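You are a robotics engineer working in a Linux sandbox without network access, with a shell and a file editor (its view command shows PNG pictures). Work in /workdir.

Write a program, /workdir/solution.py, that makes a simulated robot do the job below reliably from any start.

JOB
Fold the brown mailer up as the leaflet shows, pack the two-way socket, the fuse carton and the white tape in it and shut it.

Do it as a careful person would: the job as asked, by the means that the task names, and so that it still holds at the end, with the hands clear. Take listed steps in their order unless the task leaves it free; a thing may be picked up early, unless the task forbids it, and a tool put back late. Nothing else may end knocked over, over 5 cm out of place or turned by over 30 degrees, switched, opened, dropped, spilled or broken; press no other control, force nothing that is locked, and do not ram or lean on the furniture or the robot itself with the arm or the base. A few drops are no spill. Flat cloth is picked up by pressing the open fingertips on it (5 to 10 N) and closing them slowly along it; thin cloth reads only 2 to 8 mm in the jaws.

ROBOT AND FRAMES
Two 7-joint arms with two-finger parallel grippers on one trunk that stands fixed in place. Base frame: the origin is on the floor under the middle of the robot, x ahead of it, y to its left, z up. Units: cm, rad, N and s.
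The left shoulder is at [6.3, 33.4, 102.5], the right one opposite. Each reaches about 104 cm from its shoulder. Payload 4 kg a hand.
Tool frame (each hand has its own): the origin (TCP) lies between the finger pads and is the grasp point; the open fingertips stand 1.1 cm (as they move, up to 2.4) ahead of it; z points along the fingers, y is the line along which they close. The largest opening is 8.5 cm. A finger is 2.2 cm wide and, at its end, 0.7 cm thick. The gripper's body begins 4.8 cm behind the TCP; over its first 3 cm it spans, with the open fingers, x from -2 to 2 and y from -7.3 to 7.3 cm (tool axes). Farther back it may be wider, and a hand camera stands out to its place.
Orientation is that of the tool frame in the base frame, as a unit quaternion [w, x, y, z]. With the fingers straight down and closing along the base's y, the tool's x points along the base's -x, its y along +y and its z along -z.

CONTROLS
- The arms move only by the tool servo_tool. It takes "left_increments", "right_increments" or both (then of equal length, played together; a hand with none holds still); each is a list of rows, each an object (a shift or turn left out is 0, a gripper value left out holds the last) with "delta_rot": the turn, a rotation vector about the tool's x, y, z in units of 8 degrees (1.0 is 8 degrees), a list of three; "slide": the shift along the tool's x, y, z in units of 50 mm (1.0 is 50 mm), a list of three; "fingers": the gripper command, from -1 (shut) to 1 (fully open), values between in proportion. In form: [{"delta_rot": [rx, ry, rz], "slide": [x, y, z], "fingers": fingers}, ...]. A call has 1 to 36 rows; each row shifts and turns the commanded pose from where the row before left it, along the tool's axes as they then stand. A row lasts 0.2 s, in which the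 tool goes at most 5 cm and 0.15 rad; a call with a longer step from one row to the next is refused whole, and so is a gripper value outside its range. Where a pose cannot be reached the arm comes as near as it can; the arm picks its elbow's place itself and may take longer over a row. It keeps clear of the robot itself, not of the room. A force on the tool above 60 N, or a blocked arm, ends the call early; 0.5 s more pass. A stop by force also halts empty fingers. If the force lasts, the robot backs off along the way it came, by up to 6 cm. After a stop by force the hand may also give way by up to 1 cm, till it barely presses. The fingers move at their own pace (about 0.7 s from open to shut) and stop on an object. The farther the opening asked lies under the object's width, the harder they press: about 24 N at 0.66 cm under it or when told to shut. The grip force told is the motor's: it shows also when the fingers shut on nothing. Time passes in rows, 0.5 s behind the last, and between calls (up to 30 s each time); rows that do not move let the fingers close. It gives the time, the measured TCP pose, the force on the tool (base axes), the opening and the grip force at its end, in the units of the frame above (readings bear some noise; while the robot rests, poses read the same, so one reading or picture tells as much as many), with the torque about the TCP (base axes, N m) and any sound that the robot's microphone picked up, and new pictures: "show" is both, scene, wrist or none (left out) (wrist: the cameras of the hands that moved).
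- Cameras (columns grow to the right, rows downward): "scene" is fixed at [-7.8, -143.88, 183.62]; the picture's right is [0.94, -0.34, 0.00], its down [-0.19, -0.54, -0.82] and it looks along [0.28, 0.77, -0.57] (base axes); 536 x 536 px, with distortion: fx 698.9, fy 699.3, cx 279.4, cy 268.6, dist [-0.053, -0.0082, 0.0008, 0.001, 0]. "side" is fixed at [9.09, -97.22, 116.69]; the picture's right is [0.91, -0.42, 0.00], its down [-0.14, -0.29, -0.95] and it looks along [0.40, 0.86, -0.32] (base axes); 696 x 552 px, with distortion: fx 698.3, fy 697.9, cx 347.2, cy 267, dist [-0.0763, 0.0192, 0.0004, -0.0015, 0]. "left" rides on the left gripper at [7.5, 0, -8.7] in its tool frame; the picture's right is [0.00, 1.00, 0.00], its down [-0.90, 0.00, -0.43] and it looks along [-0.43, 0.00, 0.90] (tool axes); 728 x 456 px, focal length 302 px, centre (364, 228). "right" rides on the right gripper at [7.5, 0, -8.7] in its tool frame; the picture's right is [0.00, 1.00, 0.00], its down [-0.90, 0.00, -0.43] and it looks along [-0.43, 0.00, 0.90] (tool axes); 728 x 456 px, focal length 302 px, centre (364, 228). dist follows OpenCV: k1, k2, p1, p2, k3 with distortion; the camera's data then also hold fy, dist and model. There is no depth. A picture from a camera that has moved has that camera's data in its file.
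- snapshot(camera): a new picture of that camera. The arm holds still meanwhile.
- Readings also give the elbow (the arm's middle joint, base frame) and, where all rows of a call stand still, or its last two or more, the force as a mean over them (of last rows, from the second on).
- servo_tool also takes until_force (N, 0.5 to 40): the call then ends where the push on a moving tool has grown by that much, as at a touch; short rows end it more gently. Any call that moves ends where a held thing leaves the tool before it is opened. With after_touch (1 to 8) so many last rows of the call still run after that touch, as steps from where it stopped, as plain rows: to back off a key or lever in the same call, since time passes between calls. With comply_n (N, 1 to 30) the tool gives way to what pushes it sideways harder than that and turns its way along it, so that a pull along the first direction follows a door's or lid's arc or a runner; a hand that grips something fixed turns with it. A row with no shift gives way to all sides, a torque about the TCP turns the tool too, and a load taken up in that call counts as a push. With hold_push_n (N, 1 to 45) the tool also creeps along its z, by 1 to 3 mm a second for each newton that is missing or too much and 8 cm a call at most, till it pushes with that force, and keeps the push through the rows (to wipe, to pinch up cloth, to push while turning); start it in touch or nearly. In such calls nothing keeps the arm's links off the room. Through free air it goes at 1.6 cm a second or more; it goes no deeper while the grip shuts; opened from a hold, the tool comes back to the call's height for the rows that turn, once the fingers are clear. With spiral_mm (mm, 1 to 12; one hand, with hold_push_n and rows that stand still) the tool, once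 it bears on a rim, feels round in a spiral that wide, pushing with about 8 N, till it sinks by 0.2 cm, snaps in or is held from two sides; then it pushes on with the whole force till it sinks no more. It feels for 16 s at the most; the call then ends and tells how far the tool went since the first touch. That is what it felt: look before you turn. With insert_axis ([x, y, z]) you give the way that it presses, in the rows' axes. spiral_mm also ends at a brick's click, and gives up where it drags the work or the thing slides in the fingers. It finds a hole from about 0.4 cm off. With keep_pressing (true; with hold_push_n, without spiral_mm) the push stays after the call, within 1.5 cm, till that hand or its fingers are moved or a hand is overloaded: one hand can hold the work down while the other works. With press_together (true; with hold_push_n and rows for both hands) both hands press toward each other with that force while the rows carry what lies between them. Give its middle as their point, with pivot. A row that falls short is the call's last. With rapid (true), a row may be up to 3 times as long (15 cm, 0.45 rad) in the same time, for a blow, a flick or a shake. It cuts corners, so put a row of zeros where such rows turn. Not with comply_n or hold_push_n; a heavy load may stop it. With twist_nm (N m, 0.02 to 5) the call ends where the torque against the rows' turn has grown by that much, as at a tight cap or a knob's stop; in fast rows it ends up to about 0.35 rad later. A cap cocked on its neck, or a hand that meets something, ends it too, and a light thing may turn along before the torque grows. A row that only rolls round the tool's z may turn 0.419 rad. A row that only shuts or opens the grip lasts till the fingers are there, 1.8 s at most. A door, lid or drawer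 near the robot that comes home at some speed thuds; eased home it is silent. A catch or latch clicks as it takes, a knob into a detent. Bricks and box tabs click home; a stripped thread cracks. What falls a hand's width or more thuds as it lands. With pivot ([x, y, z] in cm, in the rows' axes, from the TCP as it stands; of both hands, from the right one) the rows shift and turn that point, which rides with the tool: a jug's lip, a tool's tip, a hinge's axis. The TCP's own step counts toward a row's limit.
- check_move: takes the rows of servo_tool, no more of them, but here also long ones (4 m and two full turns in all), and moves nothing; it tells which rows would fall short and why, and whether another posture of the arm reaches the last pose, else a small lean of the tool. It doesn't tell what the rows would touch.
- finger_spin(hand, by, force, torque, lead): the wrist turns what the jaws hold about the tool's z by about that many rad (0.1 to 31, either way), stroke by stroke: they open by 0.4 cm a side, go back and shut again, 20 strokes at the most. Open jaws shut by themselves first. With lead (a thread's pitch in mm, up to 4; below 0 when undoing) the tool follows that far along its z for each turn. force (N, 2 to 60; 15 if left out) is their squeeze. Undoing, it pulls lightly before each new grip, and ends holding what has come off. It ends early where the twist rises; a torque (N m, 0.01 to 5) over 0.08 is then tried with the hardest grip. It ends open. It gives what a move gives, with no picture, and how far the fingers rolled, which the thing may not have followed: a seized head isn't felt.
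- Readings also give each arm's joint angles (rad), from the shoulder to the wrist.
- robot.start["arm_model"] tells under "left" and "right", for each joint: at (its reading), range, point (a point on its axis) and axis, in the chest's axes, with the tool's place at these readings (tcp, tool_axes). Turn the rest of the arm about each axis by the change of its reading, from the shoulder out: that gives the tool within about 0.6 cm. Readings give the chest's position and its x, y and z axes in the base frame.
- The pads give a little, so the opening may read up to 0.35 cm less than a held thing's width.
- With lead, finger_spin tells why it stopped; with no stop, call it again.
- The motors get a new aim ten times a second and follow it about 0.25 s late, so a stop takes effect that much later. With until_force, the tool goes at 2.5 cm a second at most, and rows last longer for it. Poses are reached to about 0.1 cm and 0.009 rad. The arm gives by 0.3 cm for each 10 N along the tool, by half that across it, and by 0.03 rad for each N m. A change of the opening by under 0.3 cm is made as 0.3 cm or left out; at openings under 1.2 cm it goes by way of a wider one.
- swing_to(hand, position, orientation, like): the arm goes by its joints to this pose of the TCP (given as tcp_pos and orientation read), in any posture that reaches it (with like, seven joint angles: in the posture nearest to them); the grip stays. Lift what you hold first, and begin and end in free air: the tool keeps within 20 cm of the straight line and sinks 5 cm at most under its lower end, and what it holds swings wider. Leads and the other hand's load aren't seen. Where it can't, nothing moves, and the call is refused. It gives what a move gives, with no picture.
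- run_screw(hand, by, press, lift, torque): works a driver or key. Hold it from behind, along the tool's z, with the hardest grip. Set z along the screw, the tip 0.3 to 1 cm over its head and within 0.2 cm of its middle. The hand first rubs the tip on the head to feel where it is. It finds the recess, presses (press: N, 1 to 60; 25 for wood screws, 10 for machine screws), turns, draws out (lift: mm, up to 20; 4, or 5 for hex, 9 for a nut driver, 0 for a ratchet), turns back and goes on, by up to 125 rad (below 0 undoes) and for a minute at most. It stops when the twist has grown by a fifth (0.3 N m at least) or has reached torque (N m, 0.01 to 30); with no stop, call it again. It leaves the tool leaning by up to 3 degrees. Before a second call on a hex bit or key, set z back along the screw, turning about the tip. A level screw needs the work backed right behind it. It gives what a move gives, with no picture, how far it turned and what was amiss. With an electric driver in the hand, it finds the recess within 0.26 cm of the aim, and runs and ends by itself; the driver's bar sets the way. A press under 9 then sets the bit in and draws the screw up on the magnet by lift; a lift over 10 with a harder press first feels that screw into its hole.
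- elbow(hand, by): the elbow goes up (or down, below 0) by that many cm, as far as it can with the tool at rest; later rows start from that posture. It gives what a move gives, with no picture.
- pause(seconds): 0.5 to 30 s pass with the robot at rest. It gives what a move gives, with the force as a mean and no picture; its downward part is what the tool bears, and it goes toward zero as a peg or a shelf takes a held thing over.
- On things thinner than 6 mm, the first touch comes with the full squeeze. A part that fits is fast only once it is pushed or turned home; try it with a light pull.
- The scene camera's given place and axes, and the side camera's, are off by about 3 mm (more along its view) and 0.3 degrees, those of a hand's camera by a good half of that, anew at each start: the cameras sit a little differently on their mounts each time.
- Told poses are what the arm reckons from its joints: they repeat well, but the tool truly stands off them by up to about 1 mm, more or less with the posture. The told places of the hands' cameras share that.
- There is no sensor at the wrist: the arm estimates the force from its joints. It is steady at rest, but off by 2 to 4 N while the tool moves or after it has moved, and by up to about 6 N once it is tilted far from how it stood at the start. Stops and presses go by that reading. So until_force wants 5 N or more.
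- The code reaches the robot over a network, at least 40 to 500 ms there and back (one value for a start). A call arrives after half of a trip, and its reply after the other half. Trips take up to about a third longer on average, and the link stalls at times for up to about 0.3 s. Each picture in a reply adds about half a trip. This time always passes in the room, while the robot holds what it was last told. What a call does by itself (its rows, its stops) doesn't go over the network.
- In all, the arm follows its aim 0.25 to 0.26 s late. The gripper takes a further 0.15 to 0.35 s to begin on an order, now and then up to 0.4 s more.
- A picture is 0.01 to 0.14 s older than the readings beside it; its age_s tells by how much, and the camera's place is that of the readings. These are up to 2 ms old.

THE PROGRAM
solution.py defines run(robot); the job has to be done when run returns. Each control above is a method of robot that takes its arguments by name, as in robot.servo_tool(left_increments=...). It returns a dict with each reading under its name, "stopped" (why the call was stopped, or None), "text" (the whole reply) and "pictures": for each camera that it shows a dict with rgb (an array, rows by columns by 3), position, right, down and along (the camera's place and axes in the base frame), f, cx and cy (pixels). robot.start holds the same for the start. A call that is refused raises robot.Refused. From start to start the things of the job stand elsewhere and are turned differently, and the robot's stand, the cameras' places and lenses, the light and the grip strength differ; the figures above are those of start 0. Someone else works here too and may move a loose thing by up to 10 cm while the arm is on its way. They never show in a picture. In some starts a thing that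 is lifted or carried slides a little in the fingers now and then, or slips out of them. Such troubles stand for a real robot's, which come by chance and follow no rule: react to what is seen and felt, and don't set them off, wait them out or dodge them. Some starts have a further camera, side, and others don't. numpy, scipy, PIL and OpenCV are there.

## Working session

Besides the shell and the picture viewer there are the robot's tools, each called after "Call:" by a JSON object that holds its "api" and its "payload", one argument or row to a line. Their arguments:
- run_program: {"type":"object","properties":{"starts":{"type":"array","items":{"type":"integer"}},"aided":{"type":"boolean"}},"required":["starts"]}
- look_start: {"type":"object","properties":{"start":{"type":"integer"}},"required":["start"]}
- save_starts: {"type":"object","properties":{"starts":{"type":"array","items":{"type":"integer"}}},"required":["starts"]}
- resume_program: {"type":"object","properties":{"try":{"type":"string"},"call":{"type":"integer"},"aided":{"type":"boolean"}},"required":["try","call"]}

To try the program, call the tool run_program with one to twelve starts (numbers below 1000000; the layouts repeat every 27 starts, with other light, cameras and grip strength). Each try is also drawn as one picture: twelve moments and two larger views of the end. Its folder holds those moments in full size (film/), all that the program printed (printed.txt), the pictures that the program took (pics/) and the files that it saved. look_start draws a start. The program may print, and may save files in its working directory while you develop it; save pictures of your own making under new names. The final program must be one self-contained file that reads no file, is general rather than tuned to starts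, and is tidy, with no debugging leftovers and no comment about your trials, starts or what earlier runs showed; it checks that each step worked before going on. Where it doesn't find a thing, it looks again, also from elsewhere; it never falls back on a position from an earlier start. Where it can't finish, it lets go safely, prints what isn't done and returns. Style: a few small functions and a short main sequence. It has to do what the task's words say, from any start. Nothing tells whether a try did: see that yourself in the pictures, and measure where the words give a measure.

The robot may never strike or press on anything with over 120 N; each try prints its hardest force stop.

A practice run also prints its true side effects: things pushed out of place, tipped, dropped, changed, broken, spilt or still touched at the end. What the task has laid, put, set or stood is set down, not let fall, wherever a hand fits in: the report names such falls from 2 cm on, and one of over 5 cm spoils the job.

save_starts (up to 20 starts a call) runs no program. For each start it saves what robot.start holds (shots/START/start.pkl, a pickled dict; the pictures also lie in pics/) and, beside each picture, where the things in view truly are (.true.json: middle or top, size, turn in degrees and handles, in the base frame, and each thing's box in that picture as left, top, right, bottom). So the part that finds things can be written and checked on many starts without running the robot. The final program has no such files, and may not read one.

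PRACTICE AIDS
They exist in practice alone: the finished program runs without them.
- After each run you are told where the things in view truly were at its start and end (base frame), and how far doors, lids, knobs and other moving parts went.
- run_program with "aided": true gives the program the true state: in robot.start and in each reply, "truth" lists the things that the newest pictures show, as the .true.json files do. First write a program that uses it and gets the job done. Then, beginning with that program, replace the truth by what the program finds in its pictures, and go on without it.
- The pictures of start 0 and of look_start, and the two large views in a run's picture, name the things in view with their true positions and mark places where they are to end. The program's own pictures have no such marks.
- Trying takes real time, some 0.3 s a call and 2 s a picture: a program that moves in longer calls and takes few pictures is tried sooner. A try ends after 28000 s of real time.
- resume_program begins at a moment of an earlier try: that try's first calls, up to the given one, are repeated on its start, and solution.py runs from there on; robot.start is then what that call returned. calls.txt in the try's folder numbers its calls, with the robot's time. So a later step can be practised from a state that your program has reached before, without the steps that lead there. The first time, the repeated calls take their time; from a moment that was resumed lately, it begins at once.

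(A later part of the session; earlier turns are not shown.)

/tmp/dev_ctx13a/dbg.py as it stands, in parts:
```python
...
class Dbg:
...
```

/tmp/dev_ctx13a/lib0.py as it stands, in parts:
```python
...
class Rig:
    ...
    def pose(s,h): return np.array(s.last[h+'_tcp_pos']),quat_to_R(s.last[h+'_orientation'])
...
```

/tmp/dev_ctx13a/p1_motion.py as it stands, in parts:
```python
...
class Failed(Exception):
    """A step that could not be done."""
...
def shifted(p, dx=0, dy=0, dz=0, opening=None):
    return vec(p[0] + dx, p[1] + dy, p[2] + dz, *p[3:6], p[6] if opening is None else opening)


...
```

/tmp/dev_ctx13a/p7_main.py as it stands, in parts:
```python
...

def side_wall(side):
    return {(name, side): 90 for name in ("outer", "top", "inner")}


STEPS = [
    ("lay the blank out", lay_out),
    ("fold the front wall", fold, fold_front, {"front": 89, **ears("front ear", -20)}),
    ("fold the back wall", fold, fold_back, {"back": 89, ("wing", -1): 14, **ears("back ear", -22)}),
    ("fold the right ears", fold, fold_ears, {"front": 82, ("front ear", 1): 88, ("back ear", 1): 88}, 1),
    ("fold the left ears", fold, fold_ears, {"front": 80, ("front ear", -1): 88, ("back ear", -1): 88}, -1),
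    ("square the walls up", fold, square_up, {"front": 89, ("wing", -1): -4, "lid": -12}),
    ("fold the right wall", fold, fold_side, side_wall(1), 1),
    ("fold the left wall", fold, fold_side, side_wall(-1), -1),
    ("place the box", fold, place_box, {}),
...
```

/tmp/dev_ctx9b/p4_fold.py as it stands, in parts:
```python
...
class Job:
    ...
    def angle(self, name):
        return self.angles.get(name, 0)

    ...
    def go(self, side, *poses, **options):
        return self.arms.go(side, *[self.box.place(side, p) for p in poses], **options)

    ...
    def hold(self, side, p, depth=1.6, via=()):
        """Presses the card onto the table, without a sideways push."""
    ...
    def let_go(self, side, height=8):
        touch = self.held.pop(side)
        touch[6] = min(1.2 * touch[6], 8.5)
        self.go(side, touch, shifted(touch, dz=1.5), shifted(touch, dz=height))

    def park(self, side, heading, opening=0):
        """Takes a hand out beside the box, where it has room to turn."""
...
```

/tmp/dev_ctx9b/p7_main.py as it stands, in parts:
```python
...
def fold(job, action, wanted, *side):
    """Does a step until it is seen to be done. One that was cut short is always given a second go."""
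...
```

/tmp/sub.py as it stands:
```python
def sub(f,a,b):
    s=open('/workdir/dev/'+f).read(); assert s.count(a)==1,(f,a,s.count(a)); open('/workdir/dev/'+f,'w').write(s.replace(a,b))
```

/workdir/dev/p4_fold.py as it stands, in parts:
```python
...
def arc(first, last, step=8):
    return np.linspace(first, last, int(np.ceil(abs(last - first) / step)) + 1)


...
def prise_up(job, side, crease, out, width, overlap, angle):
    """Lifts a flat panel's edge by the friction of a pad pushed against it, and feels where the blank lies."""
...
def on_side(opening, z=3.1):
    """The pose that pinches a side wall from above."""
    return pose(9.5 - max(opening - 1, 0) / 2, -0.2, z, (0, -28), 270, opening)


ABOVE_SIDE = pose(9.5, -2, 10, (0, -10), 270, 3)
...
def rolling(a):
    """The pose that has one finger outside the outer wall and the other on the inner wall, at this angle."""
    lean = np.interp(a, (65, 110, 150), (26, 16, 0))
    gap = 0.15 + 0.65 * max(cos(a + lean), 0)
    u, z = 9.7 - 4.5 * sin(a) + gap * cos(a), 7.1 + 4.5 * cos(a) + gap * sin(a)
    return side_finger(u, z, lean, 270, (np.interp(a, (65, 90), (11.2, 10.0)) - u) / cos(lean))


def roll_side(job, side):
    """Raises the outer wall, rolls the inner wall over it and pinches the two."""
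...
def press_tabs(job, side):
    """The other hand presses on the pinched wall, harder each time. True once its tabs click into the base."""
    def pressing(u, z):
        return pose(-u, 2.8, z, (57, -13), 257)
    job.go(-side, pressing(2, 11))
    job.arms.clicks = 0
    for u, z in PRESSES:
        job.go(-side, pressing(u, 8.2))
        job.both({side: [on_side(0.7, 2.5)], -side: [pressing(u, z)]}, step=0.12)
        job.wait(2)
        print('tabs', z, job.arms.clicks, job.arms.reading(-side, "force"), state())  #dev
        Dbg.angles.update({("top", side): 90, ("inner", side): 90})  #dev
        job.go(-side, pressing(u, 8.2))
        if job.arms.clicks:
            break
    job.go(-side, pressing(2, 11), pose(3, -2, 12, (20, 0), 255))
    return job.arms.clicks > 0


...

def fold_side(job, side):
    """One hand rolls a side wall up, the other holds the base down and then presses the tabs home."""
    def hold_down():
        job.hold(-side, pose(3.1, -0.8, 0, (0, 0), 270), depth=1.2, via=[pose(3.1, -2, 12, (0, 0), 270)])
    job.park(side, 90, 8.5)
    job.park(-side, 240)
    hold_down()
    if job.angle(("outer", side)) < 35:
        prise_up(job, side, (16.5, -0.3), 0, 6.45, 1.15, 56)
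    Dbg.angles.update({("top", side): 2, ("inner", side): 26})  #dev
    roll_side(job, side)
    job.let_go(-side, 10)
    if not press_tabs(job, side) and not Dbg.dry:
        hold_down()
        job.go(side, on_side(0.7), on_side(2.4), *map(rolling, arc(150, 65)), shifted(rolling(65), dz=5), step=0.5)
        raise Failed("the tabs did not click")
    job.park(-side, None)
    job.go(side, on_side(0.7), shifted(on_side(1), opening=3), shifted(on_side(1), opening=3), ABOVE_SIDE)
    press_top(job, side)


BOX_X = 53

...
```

Call:
{"api": "resume_program", "payload": {
  "try": "runs/084_start1093",
  "call": 271,
  "aided": true
}}

```text
start 1093: the program ran to its end; ended at 1017 s after 81 calls; force stops 0; side effects: none; picture: runs/090_start1093/film.png
truly, at the start (base frame, cm): brown mailer middle [53.1, -6.7, 72.2], turned -88.0 degrees; two-way socket middle [58.7, -30.3, 73.3], turned 30.0 degrees; brown mailer inside top [53.5, -6.7, 72.3], turned -88.0 degrees; fuse carton middle [80.9, -22.6, 72.9], turned -116.0 degrees; white tape middle [66.5, 26.7, 72.9], turned -165.0 degrees; brown mailer right inner wall middle [53.8, -26.6, 72.2], turned to -0.0 degrees (shut 90.0, open 0.0); brown mailer left inner wall middle [52.5, 13.2, 72.2], turned to -0.0 degrees (shut 90.0, open 0.0); brown mailer left wall top middle [52.6, 9.7, 72.2], turned to -0.0 degrees (shut 90.0, open 0.0); brown mailer right wall top middle [53.7, -23.2, 72.2], turned to -0.0 degrees (shut 90.0, open 0.0); brown mailer left outer wall middle [52.7, 6.2, 72.2], turned to -0.0 degrees (shut 90.0, open 0.0); brown mailer right outer wall middle [53.6, -19.7, 72.2], turned to 0.0 degrees (shut 90.0, open 0.0); brown mailer left front ear middle [44.1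, 5.0, 72.2], turned to -0.0 degrees (shut 90.0, open 0.0); brown mailer right front ear middle [44.9, -19.0, 72.2], turned to -0.0 degrees (shut 90.0, open 0.0); brown mailer left back ear middle [61.4, 5.5, 72.1], turned to 0.0 degrees (shut 90.0, open 0.0); brown mailer right back ear middle [62.2, -18.4, 72.1], turned to 0.0 degrees (shut 90.0, open 0.0); brown mailer left lid wing middle [70.2, 4.9, 72.1], turned to 0.0 degrees (shut 90.0, open 0.0)
truly, at the end (base frame, cm): brown mailer middle [45.0, -0.3, 72.1], turned -89.0 degrees; two-way socket middle [63.3, -32.8, 73.0], turned 29.0 degrees; brown mailer inside top [45.4, -0.3, 72.3], turned -89.0 degrees; fuse carton middle [72.0, -26.0, 72.9], turned -117.0 degrees; white tape middle [66.4, 37.2, 72.9], turned -165.0 degrees; brown mailer left lid wing middle [52.2, 10.9, 83.8], turned to -2.4 degrees (shut 90.0, open 0.0); brown mailer right wall top middle [45.3, -14.7, 76.9], turned to 40.1 degrees (shut 90.0, open 0.0); brown mailer right lid wing middle [52.5, -11.2, 83.8], turned to 0.1 degrees (shut 90.0, open 0.0); brown mailer right inner wall middle [45.2, -11.8, 78.3], turned to 75.7 degrees (shut 90.0, open 0.0); brown mailer left wall top middle [44.8, 9.3, 78.4], turned to 90.7 degrees (shut 90.0, open 0.0); brown mailer right outer wall middle [45.2, -12.4, 74.4], turned to 44.0 degrees (shut 90.0, open 0.0); brown mailer left outer wall middle [44.8, 9.6, 75.3], turned to 89.6 degrees (shut 90.0, open 0.0); brown mailer left front ear middle [41.7, 9.2, 75.1], turned to 89.5 degrees (shut 90.0, open 0.0); brown mailer right front ear middle [42.1, -9.8, 75.1], turned to 89.7 degrees (shut 90.0, open 0.0); brown mailer left inner wall middle [44.8, 8.9, 75.3], turned to 88.7 degrees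 (shut 90.0, open 0.0); brown mailer right back ear middle [48.5, -10.0, 75.3], turned to 83.6 degrees (shut 90.0, open 0.0)
truly, parts that move: brown mailer right inner wall turns from 90 (shut) to 0 (open) degrees: -0 at the start, -0 to 112.2 on the way, 75.7 at the end; brown mailer left inner wall turns from 90 (shut) to 0 (open) degrees: -0 at the start, -0 to 139.2 on the way, 88.7 at the end; brown mailer left wall top turns from 90 (shut) to 0 (open) degrees: -0 at the start, -0.5 to 91.8 on the way, 90.7 at the end; brown mailer right wall top turns from 90 (shut) to 0 (open) degrees: -0 at the start, -0 to 69.4 on the way, 40.1 at the end; brown mailer left outer wall turns from 90 (shut) to 0 (open) degrees: -0 at the start, -0 to 90.5 on the way, 89.6 at the end; brown mailer right outer wall turns from 90 (shut) to 0 (open) degrees: 0 at the start, 0 to 90.1 on the way, 44 at the end; brown mailer left front ear turns from 90 (shut) to 0 (open) degrees: -0 at the start, -0 to 90.2 on the way, 89.5 at the end; brown mailer right front ear turns from 90 (shut) to 0 (open) degrees: -0 at the start, -0 to 98.6 on the way, 89.7 at the end
Trouble: the tabs did not click
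Trouble: a fold is not as it should be
Trouble: the side wall did not roll over
```

```bash
cd /workdir; cat runs/090_start1093/log.txt | cut -c1-260
```

```text
Trouble: the tabs did not click
#288 LOOK ok lid:-14 ro:90 rt:90 ri:192 0.93 fit  e(0.13,-0.04,0.8) box  e(-0.12,0.06,1.0) M(-0.3,0.1) y-1 lfe=88 lwing=-2 rbe=85 rfe=90 riw=76 row=52 rwt=40
Trouble: a fold is not as it should be
pinch 5.08 M(-0.0,-0.1) y-1 bw=88 fw=91 lbe=85 lfe=88 rbe=85 rfe=90 riw=81 row=51 rwt=39
Trouble: the side wall did not roll over
#311 LOOK ok lid:-13 ro:92 rt:121 ri:90 0.97 fit  e(0.23,-0.04,0.8) box  e(0.13,-0.04,0.8) M(-0.0,-0.1) y-1 lfe=88 lwing=-2 rbe=84 rfe=90 riw=76 row=44 rwt=40
prise 0 0.88 16.2551283823003
prised -0.12 M(0.4,-0.1) y-1 bw=88 fw=91 lfe=88 liw=25 rbe=84 rfe=90 riw=76 row=44 rwt=40
pinch 1.68 M(0.4,-0.1) y-1 bw=87 fw=91 lbe=90 lfe=90 liw=131 low=90 lwt=35 rbe=83 rfe=90 riw=76 row=44
#334  l e(-0.01,0.12,0.29) F(-4,1,11) w0.95 r e(-0.06,0.11,1.27) F(4,-1,21) bw=88 liw=100 lwt=80 heard: click, click
tabs 5.7 2 [-0.9 -4.2 21.1] M(0.4,0.2) y0 bw=88 fw=91 lbe=90 lfe=90 liw=100 lwing=-2 low=90 lwt=80 lid=-13 rbe=83
pressed M(0.4,0.2) y0 bw=88 fw=91 lbe=90 lfe=90 liw=89 lwing=-2 low=90 lwt=92 lid=-13 rwt=40
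#352 LOOK ok lid:-12 lo:88 lt:90 li:90 0.96 fit  e(0.34,-0.22,-0.2) box  e(-0.16,-0.02,-0.2) M(0.4,0.2) y0 lfe=90 liw=89 lwing=-2 low=90 lwt=91 rbe=84 rfe=90 riw=76 row=44 rwt=40
```

```bash
cd /workdir; grep -l "did not roll over" runs/0[6-8]*/printed.txt; cat /tmp/sub.py; python3 - <<'E'
exec(open('/tmp/sub.py').read())
sub('p4_fold.py','''    job.go(-side, pressing(2, 11))
    job.arms.clicks = 0
''','''    job.go(-side, pressing(2, 11))
''')
s=open('/workdir/dev/p4_fold.py').read()
a=s.index('def fold_side'); b=s.index('BOX_X = 53')
s=s[:a]+'''def latch_side(job, side):
    """One hand rolls a side wall up, the other holds the base down and then presses the tabs home."""
    def hold_down():
        job.hold(-side, pose(3.1, -0.8, 0, (0, 0), 270), depth=1.2, via=[pose(3.1, -2, 12, (0, 0), 270)])
    job.park(side, 90, 8.5)
    job.park(-side, 240)
    hold_down()
    if job.angle(("outer", side)) < 35:
        prise_up(job, side, (16.5, -0.3), 0, 6.45, 1.15, 56)
    Dbg.angles.update({("top", side): 2, ("inner", side): 26})  #dev
    roll_side(job, side)
    job.let_go(-side, 10)
    if not press_tabs(job, side) and not Dbg.dry:
        hold_down()
        job.go(side, on_side(0.7), on_side(2.4), *map(rolling, arc(150, 65)), shifted(rolling(65), dz=5), step=0.5)
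        raise Failed("the tabs did not click")
    job.park(-side, None)
    job.go(side, on_side(0.7), shifted(on_side(1), opening=3), shifted(on_side(1), opening=3), ABOVE_SIDE)


def fold_side(job, side):
    if job.arms.clicks:
        job.park(side, 240)
    else:
        latch_side(job, side)
    press_top(job, side)


def make_side(job, side):
    """A side wall counts as done when it is seen to stand and its tabs were heard to click."""
    job.arms.clicks = 0
    fold(job, fold_side, {(name, side): 90 for name in ("outer", "top", "inner")}, side)
    if not job.arms.clicks and not Dbg.dry:
        raise Failed("the side wall is not latched")


'''+s[b:]
open('/workdir/dev/p4_fold.py','w').write(s)
sub('p7_main.py','''def side_wall(side):
    return {(name, side): 90 for name in ("outer", "top", "inner")}


''','')
sub('p7_main.py','fold, fold_side, side_wall(1), 1)','make_side, 1)')
sub('p7_main.py','fold, fold_side, side_wall(-1), -1)','make_side, -1)')
E
cat > dev/xx.py <<'E'
_top=press_top
def press_top(job,side):
    if not getattr(Dbg,'once',0):
        Dbg.once=1; raise Failed('test: cut short')
    _top(job,side)
STEPS[8]=('stop',lambda job:exit())
E
R="'084_start1093',271" dev/all xx.py; sed -n 1,30p dev/p7_main.py
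```

```text
def sub(f,a,b):
    s=open('/workdir/dev/'+f).read(); assert s.count(a)==1,(f,a,s.count(a)); open('/workdir/dev/'+f,'w').write(s.replace(a,b))


# ---------------------------------------------------------------- the job

def ears(name, angle):
    return {(name, side): angle for side in HANDS}


STEPS = [
    ("lay the blank out", lay_out),
    ("fold the front wall", fold, fold_front, {"front": 89, **ears("front ear", -20)}),
    ("fold the back wall", fold, fold_back, {"back": 89, ("wing", -1): 14, **ears("back ear", -22)}),
    ("fold the right ears", fold, fold_ears, {"front": 82, ("front ear", 1): 88, ("back ear", 1): 88}, 1),
    ("fold the left ears", fold, fold_ears, {"front": 80, ("front ear", -1): 88, ("back ear", -1): 88}, -1),
    ("square the walls up", fold, square_up, {"front": 89, ("wing", -1): -4, "lid": -12}),
    ("fold the right wall", make_side, 1),
    ("fold the left wall", make_side, -1),
    ("place the box", fold, place_box, {}),
    *[(f"pack the {name}", pack, name) for name in SIZES],
    ("fold the tuck flap", fold, fold_tuck, {"tuck": 63, "lid": 0}),
    ("fold the right wing", fold, fold_wing, {("wing", 1): 88}, 1),
    ("fold the left wing", fold, fold_wing, {("wing", -1): 88}, -1),
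    ("shut the lid", fold, shut_lid, {"lid": 90, "tuck": 90}),
    ("draw the hands back", stand_by)]


def run(robot):
    job = Job(robot)
    begin(job)  #dev
    for done, (_, step, *arguments) in enumerate(STEPS):
```

Call:
{"api": "resume_program", "payload": {
  "try": "runs/084_start1093",
  "call": 271,
  "aided": true
}}

```text
start 1093: the program ran to its end; ended at 1005 s after 78 calls; force stops 0; side effects: none; picture: runs/091_start1093/film.png
truly, at the start (base frame, cm): brown mailer middle [53.1, -6.7, 72.2], turned -88.0 degrees; two-way socket middle [58.7, -30.3, 73.3], turned 30.0 degrees; brown mailer inside top [53.5, -6.7, 72.3], turned -88.0 degrees; fuse carton middle [80.9, -22.6, 72.9], turned -116.0 degrees; white tape middle [66.5, 26.7, 72.9], turned -165.0 degrees; brown mailer right inner wall middle [53.8, -26.6, 72.2], turned to -0.0 degrees (shut 90.0, open 0.0); brown mailer left inner wall middle [52.5, 13.2, 72.2], turned to -0.0 degrees (shut 90.0, open 0.0); brown mailer left wall top middle [52.6, 9.7, 72.2], turned to -0.0 degrees (shut 90.0, open 0.0); brown mailer right wall top middle [53.7, -23.2, 72.2], turned to -0.0 degrees (shut 90.0, open 0.0); brown mailer left outer wall middle [52.7, 6.2, 72.2], turned to -0.0 degrees (shut 90.0, open 0.0); brown mailer right outer wall middle [53.6, -19.7, 72.2], turned to 0.0 degrees (shut 90.0, open 0.0); brown mailer left front ear middle [44.1, 5.0, 72.2], turned to -0.0 degrees (shut 90.0, open 0.0); brown mailer right front ear middle [44.9, -19.0, 72.2], turned to -0.0 degrees (shut 90.0, open 0.0); brown mailer left back ear middle [61.4, 5.5, 72.1], turned to 0.0 degrees (shut 90.0, open 0.0); brown mailer right back ear middle [62.2, -18.4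, 72.1], turned to 0.0 degrees (shut 90.0, open 0.0); brown mailer left lid wing middle [70.2, 4.9, 72.1], turned to 0.0 degrees (shut 90.0, open 0.0)
truly, at the end (base frame, cm): brown mailer middle [44.8, -0.4, 72.1], turned -88.0 degrees; two-way socket middle [63.3, -32.8, 73.0], turned 29.0 degrees; brown mailer inside top [45.2, -0.3, 72.3], turned -88.0 degrees; fuse carton middle [72.0, -26.0, 72.9], turned -117.0 degrees; white tape middle [66.4, 37.2, 72.9], turned -165.0 degrees; brown mailer left lid wing middle [51.5, 10.9, 83.8], turned to -2.4 degrees (shut 90.0, open 0.0); brown mailer right lid wing middle [52.1, -11.1, 83.8], turned to 0.1 degrees (shut 90.0, open 0.0); brown mailer left wall top middle [44.4, 9.2, 78.4], turned to 92.8 degrees (shut 90.0, open 0.0); brown mailer right wall top middle [45.1, -9.9, 78.4], turned to 93.2 degrees (shut 90.0, open 0.0); brown mailer left outer wall middle [44.4, 9.5, 75.3], turned to 89.6 degrees (shut 90.0, open 0.0); brown mailer right outer wall middle [45.1, -10.2, 75.3], turned to 89.6 degrees (shut 90.0, open 0.0); brown mailer left front ear middle [41.3, 9.0, 75.1], turned to 89.5 degrees (shut 90.0, open 0.0); brown mailer left inner wall middle [44.5, 8.8, 75.3], turned to 86.5 degrees (shut 90.0, open 0.0); brown mailer right inner wall middle [45.1, -9.5, 75.3], turned to 86.1 degrees (shut 90.0, open 0.0); brown mailer left back ear middle [47.6, 9.3, 75.2], turned to 89.5 degrees (shut 90.0, open 0.0); brown mailer right back ear middle [48.3, -9.7, 75.2], turned to 89.5 degrees (shut 90.0, open 0.0)
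truly, parts that move: brown mailer right inner wall turns from 90 (shut) to 0 (open) degrees: -0 at the start, -0 to 111.1 on the way, 86.1 at the end; brown mailer left inner wall turns from 90 (shut) to 0 (open) degrees: -0 at the start, -0 to 137.2 on the way, 86.5 at the end; brown mailer left wall top turns from 90 (shut) to 0 (open) degrees: -0 at the start, -0 to 94 on the way, 92.8 at the end; brown mailer right wall top turns from 90 (shut) to 0 (open) degrees: -0 at the start, -0 to 95 on the way, 93.2 at the end; brown mailer left outer wall turns from 90 (shut) to 0 (open) degrees: -0 at the start, -0 to 90.5 on the way, 89.6 at the end; brown mailer right outer wall turns from 90 (shut) to 0 (open) degrees: 0 at the start, 0 to 90.4 on the way, 89.6 at the end; brown mailer left front ear turns from 90 (shut) to 0 (open) degrees: -0 at the start, -0 to 90.2 on the way, 89.5 at the end; brown mailer right front ear turns from 90 (shut) to 0 (open) degrees: -0 at the start, -0 to 89.6 on the way, 89.5 at the end
Trouble: test: cut short
Trouble: a fold is not as it should be
```

```bash
cd /workdir; cat runs/091_start1093/log.txt | cut -c1-260
```

```text
tabs 5.0 0 [ 1.2  7.  31.7] M(-0.2,0.2) y-1 tilt1 bw=88 fw=91 lbe=85 lfe=88 lid=-13 rfe=90 riw=109 row=90 rwt=71
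tabs 4.4 2 [ 0.6  8.9 36.8] M(-0.2,0.2) y-1 tilt1 bw=88 fw=91 lbe=85 lfe=88 lid=-13 rfe=90 riw=85 row=90 rwt=95
Trouble: test: cut short
#293 LOOK ok lid:-12 ro:116 rt:90 ri:90 0.91 fit  e(0.28,-0.04,0.8) box  e(-0.02,0.06,0.0) M(-0.3,0.0) y0 lbe=85 lfe=88 lwing=-2 rbe=90 riw=86 row=90 rwt=94
Trouble: a fold is not as it should be
pressed M(-0.1,-0.3) y-1 bw=88 fw=91 lbe=85 lfe=88 lid=-13 rbe=90 riw=86 row=90 rwt=94
#308 LOOK ok lid:-12 ro:107 rt:90 ri:90 0.95 fit  e(0.28,-0.04,0.8) box  e(0.28,0.06,0.8) M(0.0,-0.3) y-1 lbe=85 lfe=88 lwing=-2 rbe=90 riw=86 row=90 rwt=94
prise 0 0.84 16.563539218900832
prised -0.07 M(0.4,-0.2) y-1 bw=88 fw=91 lfe=88 liw=20 lid=-13 rbe=90 riw=86 row=90 rwt=93
pinch 1.6 M(0.4,-0.2) y-1 bw=88 fw=91 lbe=90 lfe=90 liw=131 low=90 lwt=37 rbe=90 riw=86 row=90 rwt=93
#331  l e(-0.03,0.08,0.30) F(-3,-1,10) w0.95 r e(-0.06,0.10,1.27) F(6,-2,20) M(0.4,0.0) tilt1 bw=89 liw=99 lwt=81 heard: click, click
tabs 5.7 2 [-1.  -5.3 19.8] M(0.4,0.0) y0 tilt1 bw=89 fw=91 lbe=90 lfe=90 liw=99 lwing=-2 low=90 lwt=82 lid=-12 rwt=93
pressed M(0.4,0.0) y0 bw=89 fw=91 lbe=90 lfe=90 liw=86 lwing=-2 low=90 lwt=94 lid=-12 rwt=93
#349 LOOK ok lid:-11 lo:103 lt:90 li:90 0.94 fit  e(0.09,0.08,0.2) box  e(-0.01,-0.02,-0.2) M(0.4,0.0) y0 lbe=90 lfe=90 liw=86 lwing=-2 low=90 lwt=93 rbe=90 riw=86 row=90 rwt=93
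```

```bash
cd /workdir; cat dev/p0_head.py dev/p6_pack.py dev/p6b_lid.py
```

```text
"""Folds the mailer, packs the socket, the fuse carton and the tape in it and shuts it."""


# ---------------------------------------------------------------- packing

SLOTS = {SOCKET: 1, CARTON: -1, TAPE: 0}
STAGE, FRONT_V, OVER_WALL = (22, -6), -11.5, 8.3


def held_squarely(job, side, name):
    return abs(job.arms.reading(side, "width") - SIZES[name][1]) < 0.6 and np.hypot(*job.arms.told[side][3:5]) < 3


def offset_in_hand(job, side, name):
    """How far the held item stands off the fingers' middle toward the camera, from how much table it hides."""
    hand, view, along = job.arms.told[side], job.view(side), np.arange(0.5, 7, 0.1)
    columns, rows = np.int32(view.pixels(hand[:3] + (0, 0, 0.35) + np.outer(along, axes_of(hand)[:, 0]))).T
    offset = along[0] + 0.1 * np.sum(view.table[rows, columns] < 0.5) - SIZES[name][0] / 2
    print('in hand', name, f'{offset:.2f}', Dbg.T and (vec(*Dbg.T[name]['centre']) - job.arms.measured(side)[:3]) @ axes_of(hand))  #dev
    return np.clip(offset, -1.5, 1.5) if abs(offset) > 0.7 else 0


def stage(job, side):
    """The free place beside the box where a hand turns what it holds."""
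    return job.box.points((side * STAGE[0], STAGE[1], 0))


def lift_out(job, side):
    """Takes the held item out of the box over its front wall. False if it is lost."""
    u, v, low, *grip = job.box.unplace(side, job.arms.told[side])
    way = [(u, v, OVER_WALL + 1), (u, FRONT_V, OVER_WALL + 1), (u, FRONT_V, low), (STAGE[0], FRONT_V, low)]
    return job.go(side, *[vec(*point, *grip) for point in way], step=2, carrying=True)


def put_in(job, side, name):
    """Sets the held item down in the box. If it is not held squarely, it is set down beside the box instead."""
    inside, square = in_box(job, job.items[name]), held_squarely(job, side, name)
    u, offset, way = 2.8 * side * SLOTS[name], 0, []
    if not (inside and square):
        if inside and not lift_out(job, side) or not carry(job, side, name, stage(job, side)):
            return False
        if not square:
            set_down(job, side, shifted(job.arms.told[side], dz=-CARRY), 1.6)
            return False
        offset, low, high = offset_in_hand(job, side, name), CARRY + GRIP_Z[name], OVER_WALL + GRIP_Z[name]
        way = [pose(*STAGE, low, heading=240), pose(15, FRONT_V + offset, low, heading=255),
               *[pose(u, v + offset, z, heading=270) for v, z in ((FRONT_V, low), (FRONT_V, high), (0.3, high))]]
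    goal = pose(u, 0.3 + offset, CARD + GRIP_Z[name], heading=270)
    if not job.go(side, *way, shifted(goal, dz=2.3), step=3.2, carrying=True):
        return False
    return set_down(job, side, job.box.place(side, goal), 0.8 if SLOTS[name] else 0.6)


def push_aside(job, side, name):
    """Makes room for the next item, stopping short of where the lid's wing comes."""
    def fingers(u, z):
        return pose(side * SLOTS[name] * u, 0.3, z, heading=270)
    job.go(side, fingers(0, 5), fingers(-1, 5), fingers(-1, 1))
    job.go(side, fingers(6.2 - SIZES[name][1], 1), fingers(1.5, 1), step=0.6)


def look_for(job, side, name):
    """The item's frame, seen from over the box or else from high over the table."""
    now = job.box.unplace(side, job.arms.told[side])
    job.go(side, vec(*now[:2], 14, *now[3:]))
    if np.hypot(*now[:2]) > 14 or now[5] < 200:
        job.park(side, None)
    item = None
    with trying(job):
        for u in (0, -5, 6):
            if not item:
                job.go(side, pose(u, 1.5, 14, heading=270, opening=6))
                item = find_item([job.view(side)], name, around(job.box.origin, 22), CARD)
    job.park(side, None)
    for spread in SPREADS:
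        item = item or find_item(survey(job, spread), name, allowed=job.inside > 0)
    if not item:
        raise Failed(f"the {name} is not in sight")
    return item


def lies_well(job, name, item):
    """Whether an item lies in the box, clear of where the lid's flaps come."""
    length, width = vec(*SIZES[name][:2]) / 2
    corners = rectangle(-length, length, -width, width)
    u, v, _ = job.box.local(Frame(*item.origin, job.box.yaw if name == TAPE else item.yaw).points(corners)).T
    return np.abs(u).max() < 8.3 and -5 < v.min() and v.max() < 6.5


def pack(job, name):
    job.room = np.minimum(job.room, WORKPLACE.distance(WORKPLACE.cover(outlines(job.box, job.angles))))
    for _ in range(7):
        item, laid = job.items[name], False
        side = min(HANDS, key=lambda side: job.arms.from_shoulder(side, item.origin)[0])
        if in_box(job, item):
            side = min(HANDS, key=lambda side: abs(hover_in_box(job, side, name, item)[5]))
        with trying(job):
            job.park(side, None, 6)
            laid = pick(job, side, name, [stage(job, side)]) and put_in(job, side, name)
            if laid and SLOTS[name]:
                push_aside(job, side, name)
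        job.items[name] = look_for(job, side, name)
        stands_as(job, {})
        if (laid or not SLOTS[name]) and lies_well(job, name, job.items[name]):
            return
    raise Failed(f"the {name} could not be packed")


# ---------------------------------------------------------------- the lid

def on_front(opening, out=0):
    return pose(-4 + out * sin(45), -WALL_V, 4.3 + out * cos(45), (45, 0), 180, opening)


def way_to_front(opening):
    return [pose(22, -9, 13, (20, 0), 180, opening), shifted(on_front(opening, 6), 4, -4, 2),
            on_front(opening, 6), on_front(opening)]


def pinch_front(job, side):
    """Holds the box by the far half of its front wall, which also squares it up."""
    job.park(side, 180, 3.5)
    job.go(side, *way_to_front(3.5))
    job.go(side, on_front(0), on_front(0), step=0.3)


def leave_front(job, side):
    job.go(side, on_front(2.5), *way_to_front(2.5)[::-1], step=2)


def fold_tuck(job):
    """Pinches the tuck flap from the side and turns it."""
    def grip(a, lid, opening=0, out=0):
        tip = (6.0 + out, LID + 3.5 * cos(a), 3.5 * sin(a))
        return lid_pose(lid, tip, (1, 0.15 * cos(a), 0.15 * sin(a)), (0, -sin(a), cos(a)), a + lid, opening)
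    start = job.angle("tuck"), job.angle("lid")
    job.park(1, 0, 5.5)
    pinch_front(job, -1)
    job.go(1, shifted(grip(*start, 5.5, 12), dy=-8), grip(*start, 5.5, 9))
    job.go(1, grip(*start, 5.5), grip(*start), grip(*start), step=2)
    Dbg.angles.update(lid=2, tuck=60)  #dev
    job.go(1, *[grip(a, a / 5 - 12) for a in arc(start[0], 108)], step=0.5)
    job.wait(4)
    job.go(1, *[grip(a, a / 5 - 12) for a in arc(108, 63)], step=0.6)
    Dbg.angles.update(lid=0, tuck=63)  #dev
    job.go(1, grip(63, 0, 2.5), grip(63, 0, 2.5), grip(63, 0, 2.5, 10), step=2)
    leave_front(job, -1)


def fold_wing(job, side):
    """One finger sweeps the wing round, the other backs the lid."""
    def sweep(a, r=4.2):
        gap = 0.15 + max(0.65 * cos(a), 1.3 * cos(a) - 0.65 * sin(a), 0)
        front = WALL_V - r * sin(a) + gap * cos(a)
        rear = max(front, WALL_V + np.interp(a, (85, 115), (1.3, 0.15)))
        return pose(WING_U + r * cos(a) + gap * sin(a), (front + rear) / 2, HINGE_Z + 4.6, (78, 0), 180, rear - front)
    start = shifted(sweep(0), dy=1.8)
    job.park(side, 180)
    pinch_front(job, -side)
    job.go(side, shifted(start, dx=10, dy=-4), shifted(start, dx=5))
    job.go(side, start, *map(sweep, arc(0, 157)), step=0.5)
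    Dbg.angles["wing", side] = 155  #dev
    job.wait(10)
    job.go(side, *map(sweep, arc(157, 75)), step=0.6)
    Dbg.angles["wing", side] = 93  #dev
    job.go(side, shifted(sweep(75), dx=10))
    leave_front(job, -side)


def shut_lid(job):
    """One finger swings the lid down, the other steers the tuck in behind the front wall."""
    def swinging(lid, gap=0):
        lean = max(1.1 * (lid - 30), 0)
        return pose(*on_lid(lid, 1, LID - 3, -0.15 - gap) - 4.25 * vec(0, cos(lean), -sin(lean)), (0, lean), 0, 8.5)

    def pressing(lid):
        return shifted(pose(*on_lid(lid, 1, LID - 3.6, -0.15), heading=0, opening=7.5), dy=-3.75)

    def astride(lid, tuck, r=3.9):
        rear = on_lid(lid, 1, LID - r, -0.15)
        front = on_lid(lid, 1, LID + r * cos(tuck) + 0.15 * sin(tuck), r * sin(tuck) - 0.15 * cos(tuck))
        return pose(*(rear + front) / 2, (0, 90 - lid - tuck / 2), 0, np.linalg.norm(rear - front))
    job.park(1, 15)
    job.hold(1, pose(10.4, -0.5, 5.9, (22, 0), 15), depth=1.3)
    job.park(-1, 0, 8.5)
    job.go(-1, shifted(swinging(0, 1.5), dx=18, dz=8), shifted(swinging(0, 1.5), dz=8))
    job.go(-1, swinging(0, 1.5), swinging(0, 0.5), step=2)
    job.go(-1, *map(swinging, arc(8, 50)), step=0.5)
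    Dbg.angles.update(lid=50)  #dev
    job.go(-1, astride(50, 63), step=0.6)
    job.go(-1, *[astride(50, t) for t in arc(63, 121)], step=0.3)
    Dbg.angles.update(lid=67, tuck=113)  #dev
    job.go(-1, *[astride(a, 121) for a in arc(50, 66)], step=0.3)
    job.go(-1, pressing(74), step=0.4)
    Dbg.angles.update(lid=90, tuck=90)  #dev
    job.go(-1, *map(pressing, arc(74, 91)), step=0.3, until_force=20)
    job.wait(10)
    job.arms.go(-1, shifted(job.arms.told[-1], dz=6), step=0.3)
    job.park(-1, 60)
    job.let_go(1)
    job.park(1, 60)
```

```bash
cd /workdir; cat dev/p5_lay.py
```

```text
# ---------------------------------------------------------------- making room

FOLD_X, PIVOT_V, LID_ROOM = 44, 4.2, 2.8
UPRIGHT_REACH, FULL_REACH = 69.5, 85
GRIP_Z, CARRY = {SOCKET: 0.65, CARTON: 0.65, TAPE: 0.95}, 2.7
HAND_ROOM = [(-25.5, 25.5, -13, 13), (-30.3, 30.3, -5, 4.5), (-33, 0, 13, 29), (0, 10, -19, 0), (-18, 18, 0, 29)]


def rectangle(u0, u1, v0, v1):
    return vec((u0, v0, 0), (u1, v0, 0), (u1, v1, 0), (u0, v1, 0))


def radius_of(name):
    return np.hypot(*SIZES[name][:2]) / 2 * (0.75 if name == TAPE else 1)


def inside_table(bare):
    """How far each cell lies inside the table's top, which is spanned by the large patches of it that lie bare."""
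    grid = WORKPLACE
    labels = cv2.connectedComponents(np.uint8(bare))[1]
    large = bare & (np.bincount(labels.ravel())[labels] * grid.cell ** 2 > 150)
    top = grid.cover([cv2.convexHull(np.c_[grid.x[large], grid.y[large]].astype(np.float32))[:, 0]])
    return grid.distance(np.pad(~top[1:-1, 1:-1], 1, constant_values=True))


class Scene:
    """The blank, the items, the table's top (unless it is known) and the room that other things leave on it."""

    def __init__(self, views, inside):
        grid = WORKPLACE
        self.blank = find_blank(views)
        if not self.blank:
            raise Failed("the flat mailer is not in sight")
        covered = grid.distance(grid.cover(outlines(self.blank, {}))) < 1.5
        bare = np.max([cv2.blur(view.on(view.table, grid, 0), (3, 3)) for view in views], 0) > 0.5
        bare = grid.distance(grid.distance(~bare) > 1) < 1.1
        labels = cv2.connectedComponents(np.uint8(bare | covered))[1]
        bare &= labels == grid.at(labels, self.blank.origin)
        self.inside = inside_table(bare) if inside is None else inside
        self.near_edge = grid.x[(self.inside > 0) & (np.abs(grid.y) < 10)].min()
        self.items = {name: find_item(views, name, allowed=self.inside > 0) for name in SIZES}
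        for name, item in self.items.items():
            if not item:
                raise Failed(f"the {name} is not in sight")
            covered |= grid.away(item.origin) < 5.5
        others = (self.inside > 1.2) & ~bare & ~covered
        self.room = grid.distance(others & (cv2.blur(np.float32(others), (3, 3)) > 0.7))


def swept(frames):
    return WORKPLACE.cover([frame.points(folded(name, {})) for frame in frames for name in PANELS])


def plan_way(scene):
    """The frames through which the blank slides to a place where it can be folded, lid away from the robot."""
    start = scene.blank
    turn, least = wrap(-90 - start.yaw), min(0.8, scene.room[swept([start])].min())
    # The finger that lifts the front wall must come down either well on the table or well off it.
    places = scene.near_edge + np.r_[7.4, 8, 13.5:max(FOLD_X + 3 - scene.near_edge, 0):0.5]
    room = {x: scene.room[swept([Frame(x, 0, TABLE, -90)])].min() for x in places}
    for x in sorted(places, key=lambda x: abs(x - FOLD_X) + 6 * max(LID_ROOM - room[x], 0)):
        if room[x] < LID_ROOM / 2:
            continue
        goal = vec(x + PIVOT_V, 0, TABLE)
        for bulge in (0, 3, 6, 9):
            way = []
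            for k in np.linspace(0, 1, 16 + int(abs(turn) / 4)):
                pivot = goal + (1 - k) ** 2 * (start.points((0, PIVOT_V, 0)) - goal)
                about = Frame(pivot[0] - bulge * sin(180 * k), *pivot[1:], -90 - (1 - k) * turn)
                way.append(Frame(*about.points((0, -PIVOT_V, 0)), about.yaw))
            if scene.room[swept(way)].min() >= least:
                return way
    raise Failed("there is no room to fold the mailer")


def read_scene(job):
    """The scene and the blank's way through it, seen from one place after another until there is one."""
    for spread in SPREADS:
        try:
            scene = Scene(survey(job, spread), job.inside)
            return scene, plan_way(scene)
        except Failed as error:
            trouble = error
    raise trouble


def in_box(job, item):
    return job.walled() and np.all(np.abs(job.box.local(item.origin)[:2]) < (SIDE_U, WALL_V))


def hover_in_box(job, side, name, item):
    """A hand over an item that lies in the box, closing about along the box."""
    turn = 0 if name == TAPE else wrap(item.yaw - job.box.yaw - 90, 180)
    opening = SIZES[name][1 if abs(turn) <= 45 else 0] + (0.6 if name == TAPE else 1.2)
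    return pose(*item.origin[:2], TABLE + 9, (0, 0), job.box.yaw + 90 + 180 * side + wrap(turn, 90), opening)


def hover_pose(job, side, name, item, also, crosswise):
    """A hand over an item, its camera on the side with more room. Far off, it leans about its closing line."""
    def camera_room(heading):
        camera = item.origin[:2] + 8 * vec(cos(heading), sin(heading))
        return min(WORKPLACE.at(job.room, camera), camera[0] - 15, 12) - abs(heading - bearing) / 90
    far, bearing = job.arms.from_shoulder(side, item.origin)
    yaw, opening = bearing if name == TAPE else item.yaw, SIZES[name][1] + 2.4
    if far > UPRIGHT_REACH:
        crosswise = abs(wrap(yaw - bearing, 180)) > 45
    if crosswise:
        yaw, opening = yaw + 90, 8.5
    bearings = vec(bearing, *[job.arms.from_shoulder(side, point)[1] for point in also])
    headings = [bearing + wrap(yaw + half - bearing) for half in (0, 180)]
    heading = max((h for h in headings if np.abs(h - bearings).max() < 155), key=camera_room)
    lean = max(far - UPRIGHT_REACH, 0) / -0.6 / cos(heading - bearing) * vec(cos(heading), sin(heading))
    return pose(*item.origin[:2], TABLE + 9, lean, heading, opening)


def corner_way(start, goal, z):
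    """From above one place to above another, keeping near the robot, clear of what stands at the back."""
    far, near = (start, goal) if start[0] > goal[0] else (goal, start)
    return [vec(*start[:2], z, *start[3:]), vec(near[0], far[1], z, *near[3:]), vec(*goal[:2], z, *goal[3:])]


def look_closely(job, side, name):
    """The item under a hovering hand. Where it was just seen a faint match will do, as under a lamp's glare."""
    views, known = [job.view(side)], job.items[name].origin
    grid = around(known, 16)
    return (find_item(views, name, grid)
            or find_item(views, name, grid, allowed=grid.away(known) < 1.2, least=FAINT_SCORE))


def pick(job, side, name, also):
    """Takes an item off the table, crosswise if a finger finds no room. False if it is not there or not held."""
    arms, crosswise = job.arms, False
    for _ in range(5):
        item = job.items[name]
        hover = (hover_in_box(job, side, name, item) if in_box(job, item)
                 else hover_pose(job, side, name, item, also, crosswise))
        if np.linalg.norm(arms.told[side][:2] - hover[:2]) > 12 or abs(arms.told[side][5] - hover[5]) > 30:
            arms.go(side, *corner_way(arms.told[side], hover, TABLE + 16))
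        arms.go(side, hover)
        seen = look_closely(job, side, name)
        if not seen or arms.from_shoulder(side, seen.origin)[0] > FULL_REACH:
            return False
        job.items[name], turn = seen, 0 if name == TAPE else wrap(seen.yaw - item.yaw, 180)
        if np.linalg.norm(seen.origin - item.origin) > 1.2 or abs(turn) > 10:
            continue
        height = max(GRIP_Z[name], 0.15 + 1.1 * sin(np.hypot(*hover[3:5])))
        grip = pose(*seen.origin[:2], TABLE + height, hover[3:5], hover[5] + turn, hover[6])
        arms.go(side, shifted(grip, dz=2.8))
        if arms.go(side, grip, step=0.5, until_force=9):
            arms.go(side, *[shifted(grip, opening=0)] * 4)
            lifted = shifted(grip, dz=CARRY, opening=0)
            if arms.reading(side, "width") > 1.2 and arms.go(side, lifted, step=1, carrying=True):
                return True
        else:
            crosswise = not crosswise
        arms.go(side, *[shifted(arms.told[side], opening=hover[6])] * 4)
    return False


def carry(job, side, name, goal):
    """Takes the held item low over the table to a place, round the other things. False if it is lost."""
    def effort(end):
        return grid.at(cost, np.linspace(end[:2], bends, 30)).mean(0) * np.linalg.norm(bends - end[:2], axis=1)
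    grid, held = WORKPLACE, job.arms.told[side]
    far = grid.away(job.arms.kinematics[side].points[1])
    margins = [2 * (job.room - 10), 3 * (job.inside - 4), 2 * (UPRIGHT_REACH - far), 3 * (far - 30), 3 * (grid.x - 27)]
    margins += [grid.away(item.origin) - 9 for other, item in job.items.items() if other != name]
    cost, bends = 1 + np.sum(np.minimum(margins, 0) ** 2, 0), np.c_[grid.x[::4, ::4].ravel(), grid.y[::4, ::4].ravel()]
    bend = bends[np.argmin(effort(held) + effort(goal))]
    return job.arms.go(side, vec(*bend, *held[2:]), vec(*goal[:2], *held[2:]), step=2, carrying=True)


def find_spot(job, scene, name, keep_out):
    """A hand, and a place out of the way to which it can take the item."""
    grid, item = WORKPLACE, scene.items[name]
    margins = [keep_out - radius_of(name) - 0.7, scene.room - 7, scene.inside - 2.5, grid.x - 27]
    margins += [grid.away(other.origin) - 9 for other in scene.items.values() if other is not item]
    sides = sorted(HANDS, key=lambda side: job.arms.from_shoulder(side, item.origin)[0])
    for side in sides:
        far = grid.away(job.arms.kinematics[side].points[1])
        margin = np.min(margins + [67 - far, far - 28], 0)
        if job.arms.from_shoulder(side, item.origin)[0] < FULL_REACH and margin.max() > 0:
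            merit = np.minimum(margin, 0.8) + np.minimum(scene.inside, 6) / 4 - grid.away(item.origin) / 1e3
            cell = np.unravel_index(np.argmax(merit * (margin > 0)), far.shape)
            return side, vec(grid.x[cell], grid.y[cell])
    on_the_blank = [scene.blank.points((0, v, 0))[:2] for v in (0, 9, 18)]
    return sides[0], min(on_the_blank, key=lambda p: abs(p[0] - 40) + abs(p[1]))


def move_item(job, scene, name, keep_out):
    side, spot = find_spot(job, scene, name, keep_out)
    with trying(job):
        if pick(job, side, name, [spot]) and carry(job, side, name, spot):
            set_down(job, side, shifted(job.arms.told[side], dz=-CARRY), 1.6)
    job.arms.go(side, shifted(job.arms.told[side], dz=8, opening=6))
    job.arms.go(side, *corner_way(job.arms.told[side], pose(38, -46 * side, 0, heading=0), TABLE + 20))


def in_corner(frame, corner, side, z=-0.25, gap=0):
    """The shut fingertips in a corner between a side wall and an ear."""
    along, across = abs(sin(frame.yaw)), abs(cos(frame.yaw))
    u, v = 14.75 + 1.1 * along + 0.65 * across + gap, 5.8 + 1.1 * across + 0.65 * along + gap
    return pose(*frame.points((side * corner[0] * u, side * corner[1] * v, z)), heading=-90 * side)


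def choose_corner(arms, way):
    """The two opposite corners by which the hands take the blank farthest, and that part of the way."""
    def usable(corner):
        tips = np.array([[in_corner(frame, corner, side)[:2] for side in HANDS] for frame in way])
        slants = np.abs(np.degrees(np.arctan2(*((tips[:, 0] - tips[:, 1]) * (1, -1)).T)))
        reach = [max(arms.from_shoulder(side, tip)[0] for side, tip in zip(HANDS, both)) for both in tips]
        return np.argmin([*(slants < 72) & np.less(reach, UPRIGHT_REACH + 2), False]), -slants.max()
    corner = max([(1, 1), (1, -1), (-1, 1), (-1, -1)], key=usable)
    return corner, way[:usable(corner)[0]]


def slide_blank(job, way):
    """Pushes the blank along its way with a fingertip in each of two opposite corners."""
    def tips(frames, *place):
        return {side: [in_corner(frame, corner, side, *place) for frame in frames] for side in HANDS}
    corner, way = choose_corner(job.arms, way)
    if len(way) < 2:
        raise Failed("the blank is out of reach")
    job.arms.move(tips(way[:1], 13, 1))
    start, _ = fit_mailer([job.view(side) for side in HANDS], way[0], {})
    if np.linalg.norm(start.origin - way[0].origin) > 1.5 or abs(start.yaw - way[0].yaw) > 4:
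        return
    job.arms.move(tips([start], 1.2, 1))
    job.arms.move(tips([start], -0.25, 1), step=0.5)
    job.arms.move(tips([start, *way[1:]]), step=0.8)
    job.arms.move(tips(way[-1:], 0.3, 1))
    job.arms.move(tips(way[-1:], 8, 1), step=2)
    job.box = way[-1]


def lay_out(job):
    """Takes the items out of the way and slides the blank to where it is folded."""
    arms = job.arms
    arms.move({side: [pose(*arms.told[side][:2], 110, heading=arms.told[side][5])] for side in HANDS})
    for side in sorted(HANDS, key=lambda side: abs(arms.told[side][1])):
        arms.swing(side, pose(48, -24 * side, 110, heading=0))
    for _ in range(16):
        scene, way = read_scene(job)
        job.room, job.inside, job.items = scene.room, scene.inside, scene.items
        keep_out = WORKPLACE.distance(swept(way) | WORKPLACE.cover([way[-1].points(rectangle(*r)) for r in HAND_ROOM]))
        in_the_way = [name for name, item in scene.items.items()
                      if WORKPLACE.at(keep_out, item.origin) < radius_of(name)
                      or min(arms.from_shoulder(side, item.origin)[0] for side in HANDS) > UPRIGHT_REACH - 0.5]
        if in_the_way:
            move_item(job, scene, in_the_way[0], keep_out)
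        elif job.box and np.linalg.norm(scene.blank.origin - job.box.origin) < 1 and job.box.yaw == -90 \
                and abs(wrap(scene.blank.yaw + 90)) < 2.5:
            job.box = scene.blank
            return
        else:
            with trying(job):
                slide_blank(job, way)
            stand_by(job)
    raise Failed("the mailer could not be laid out")
```

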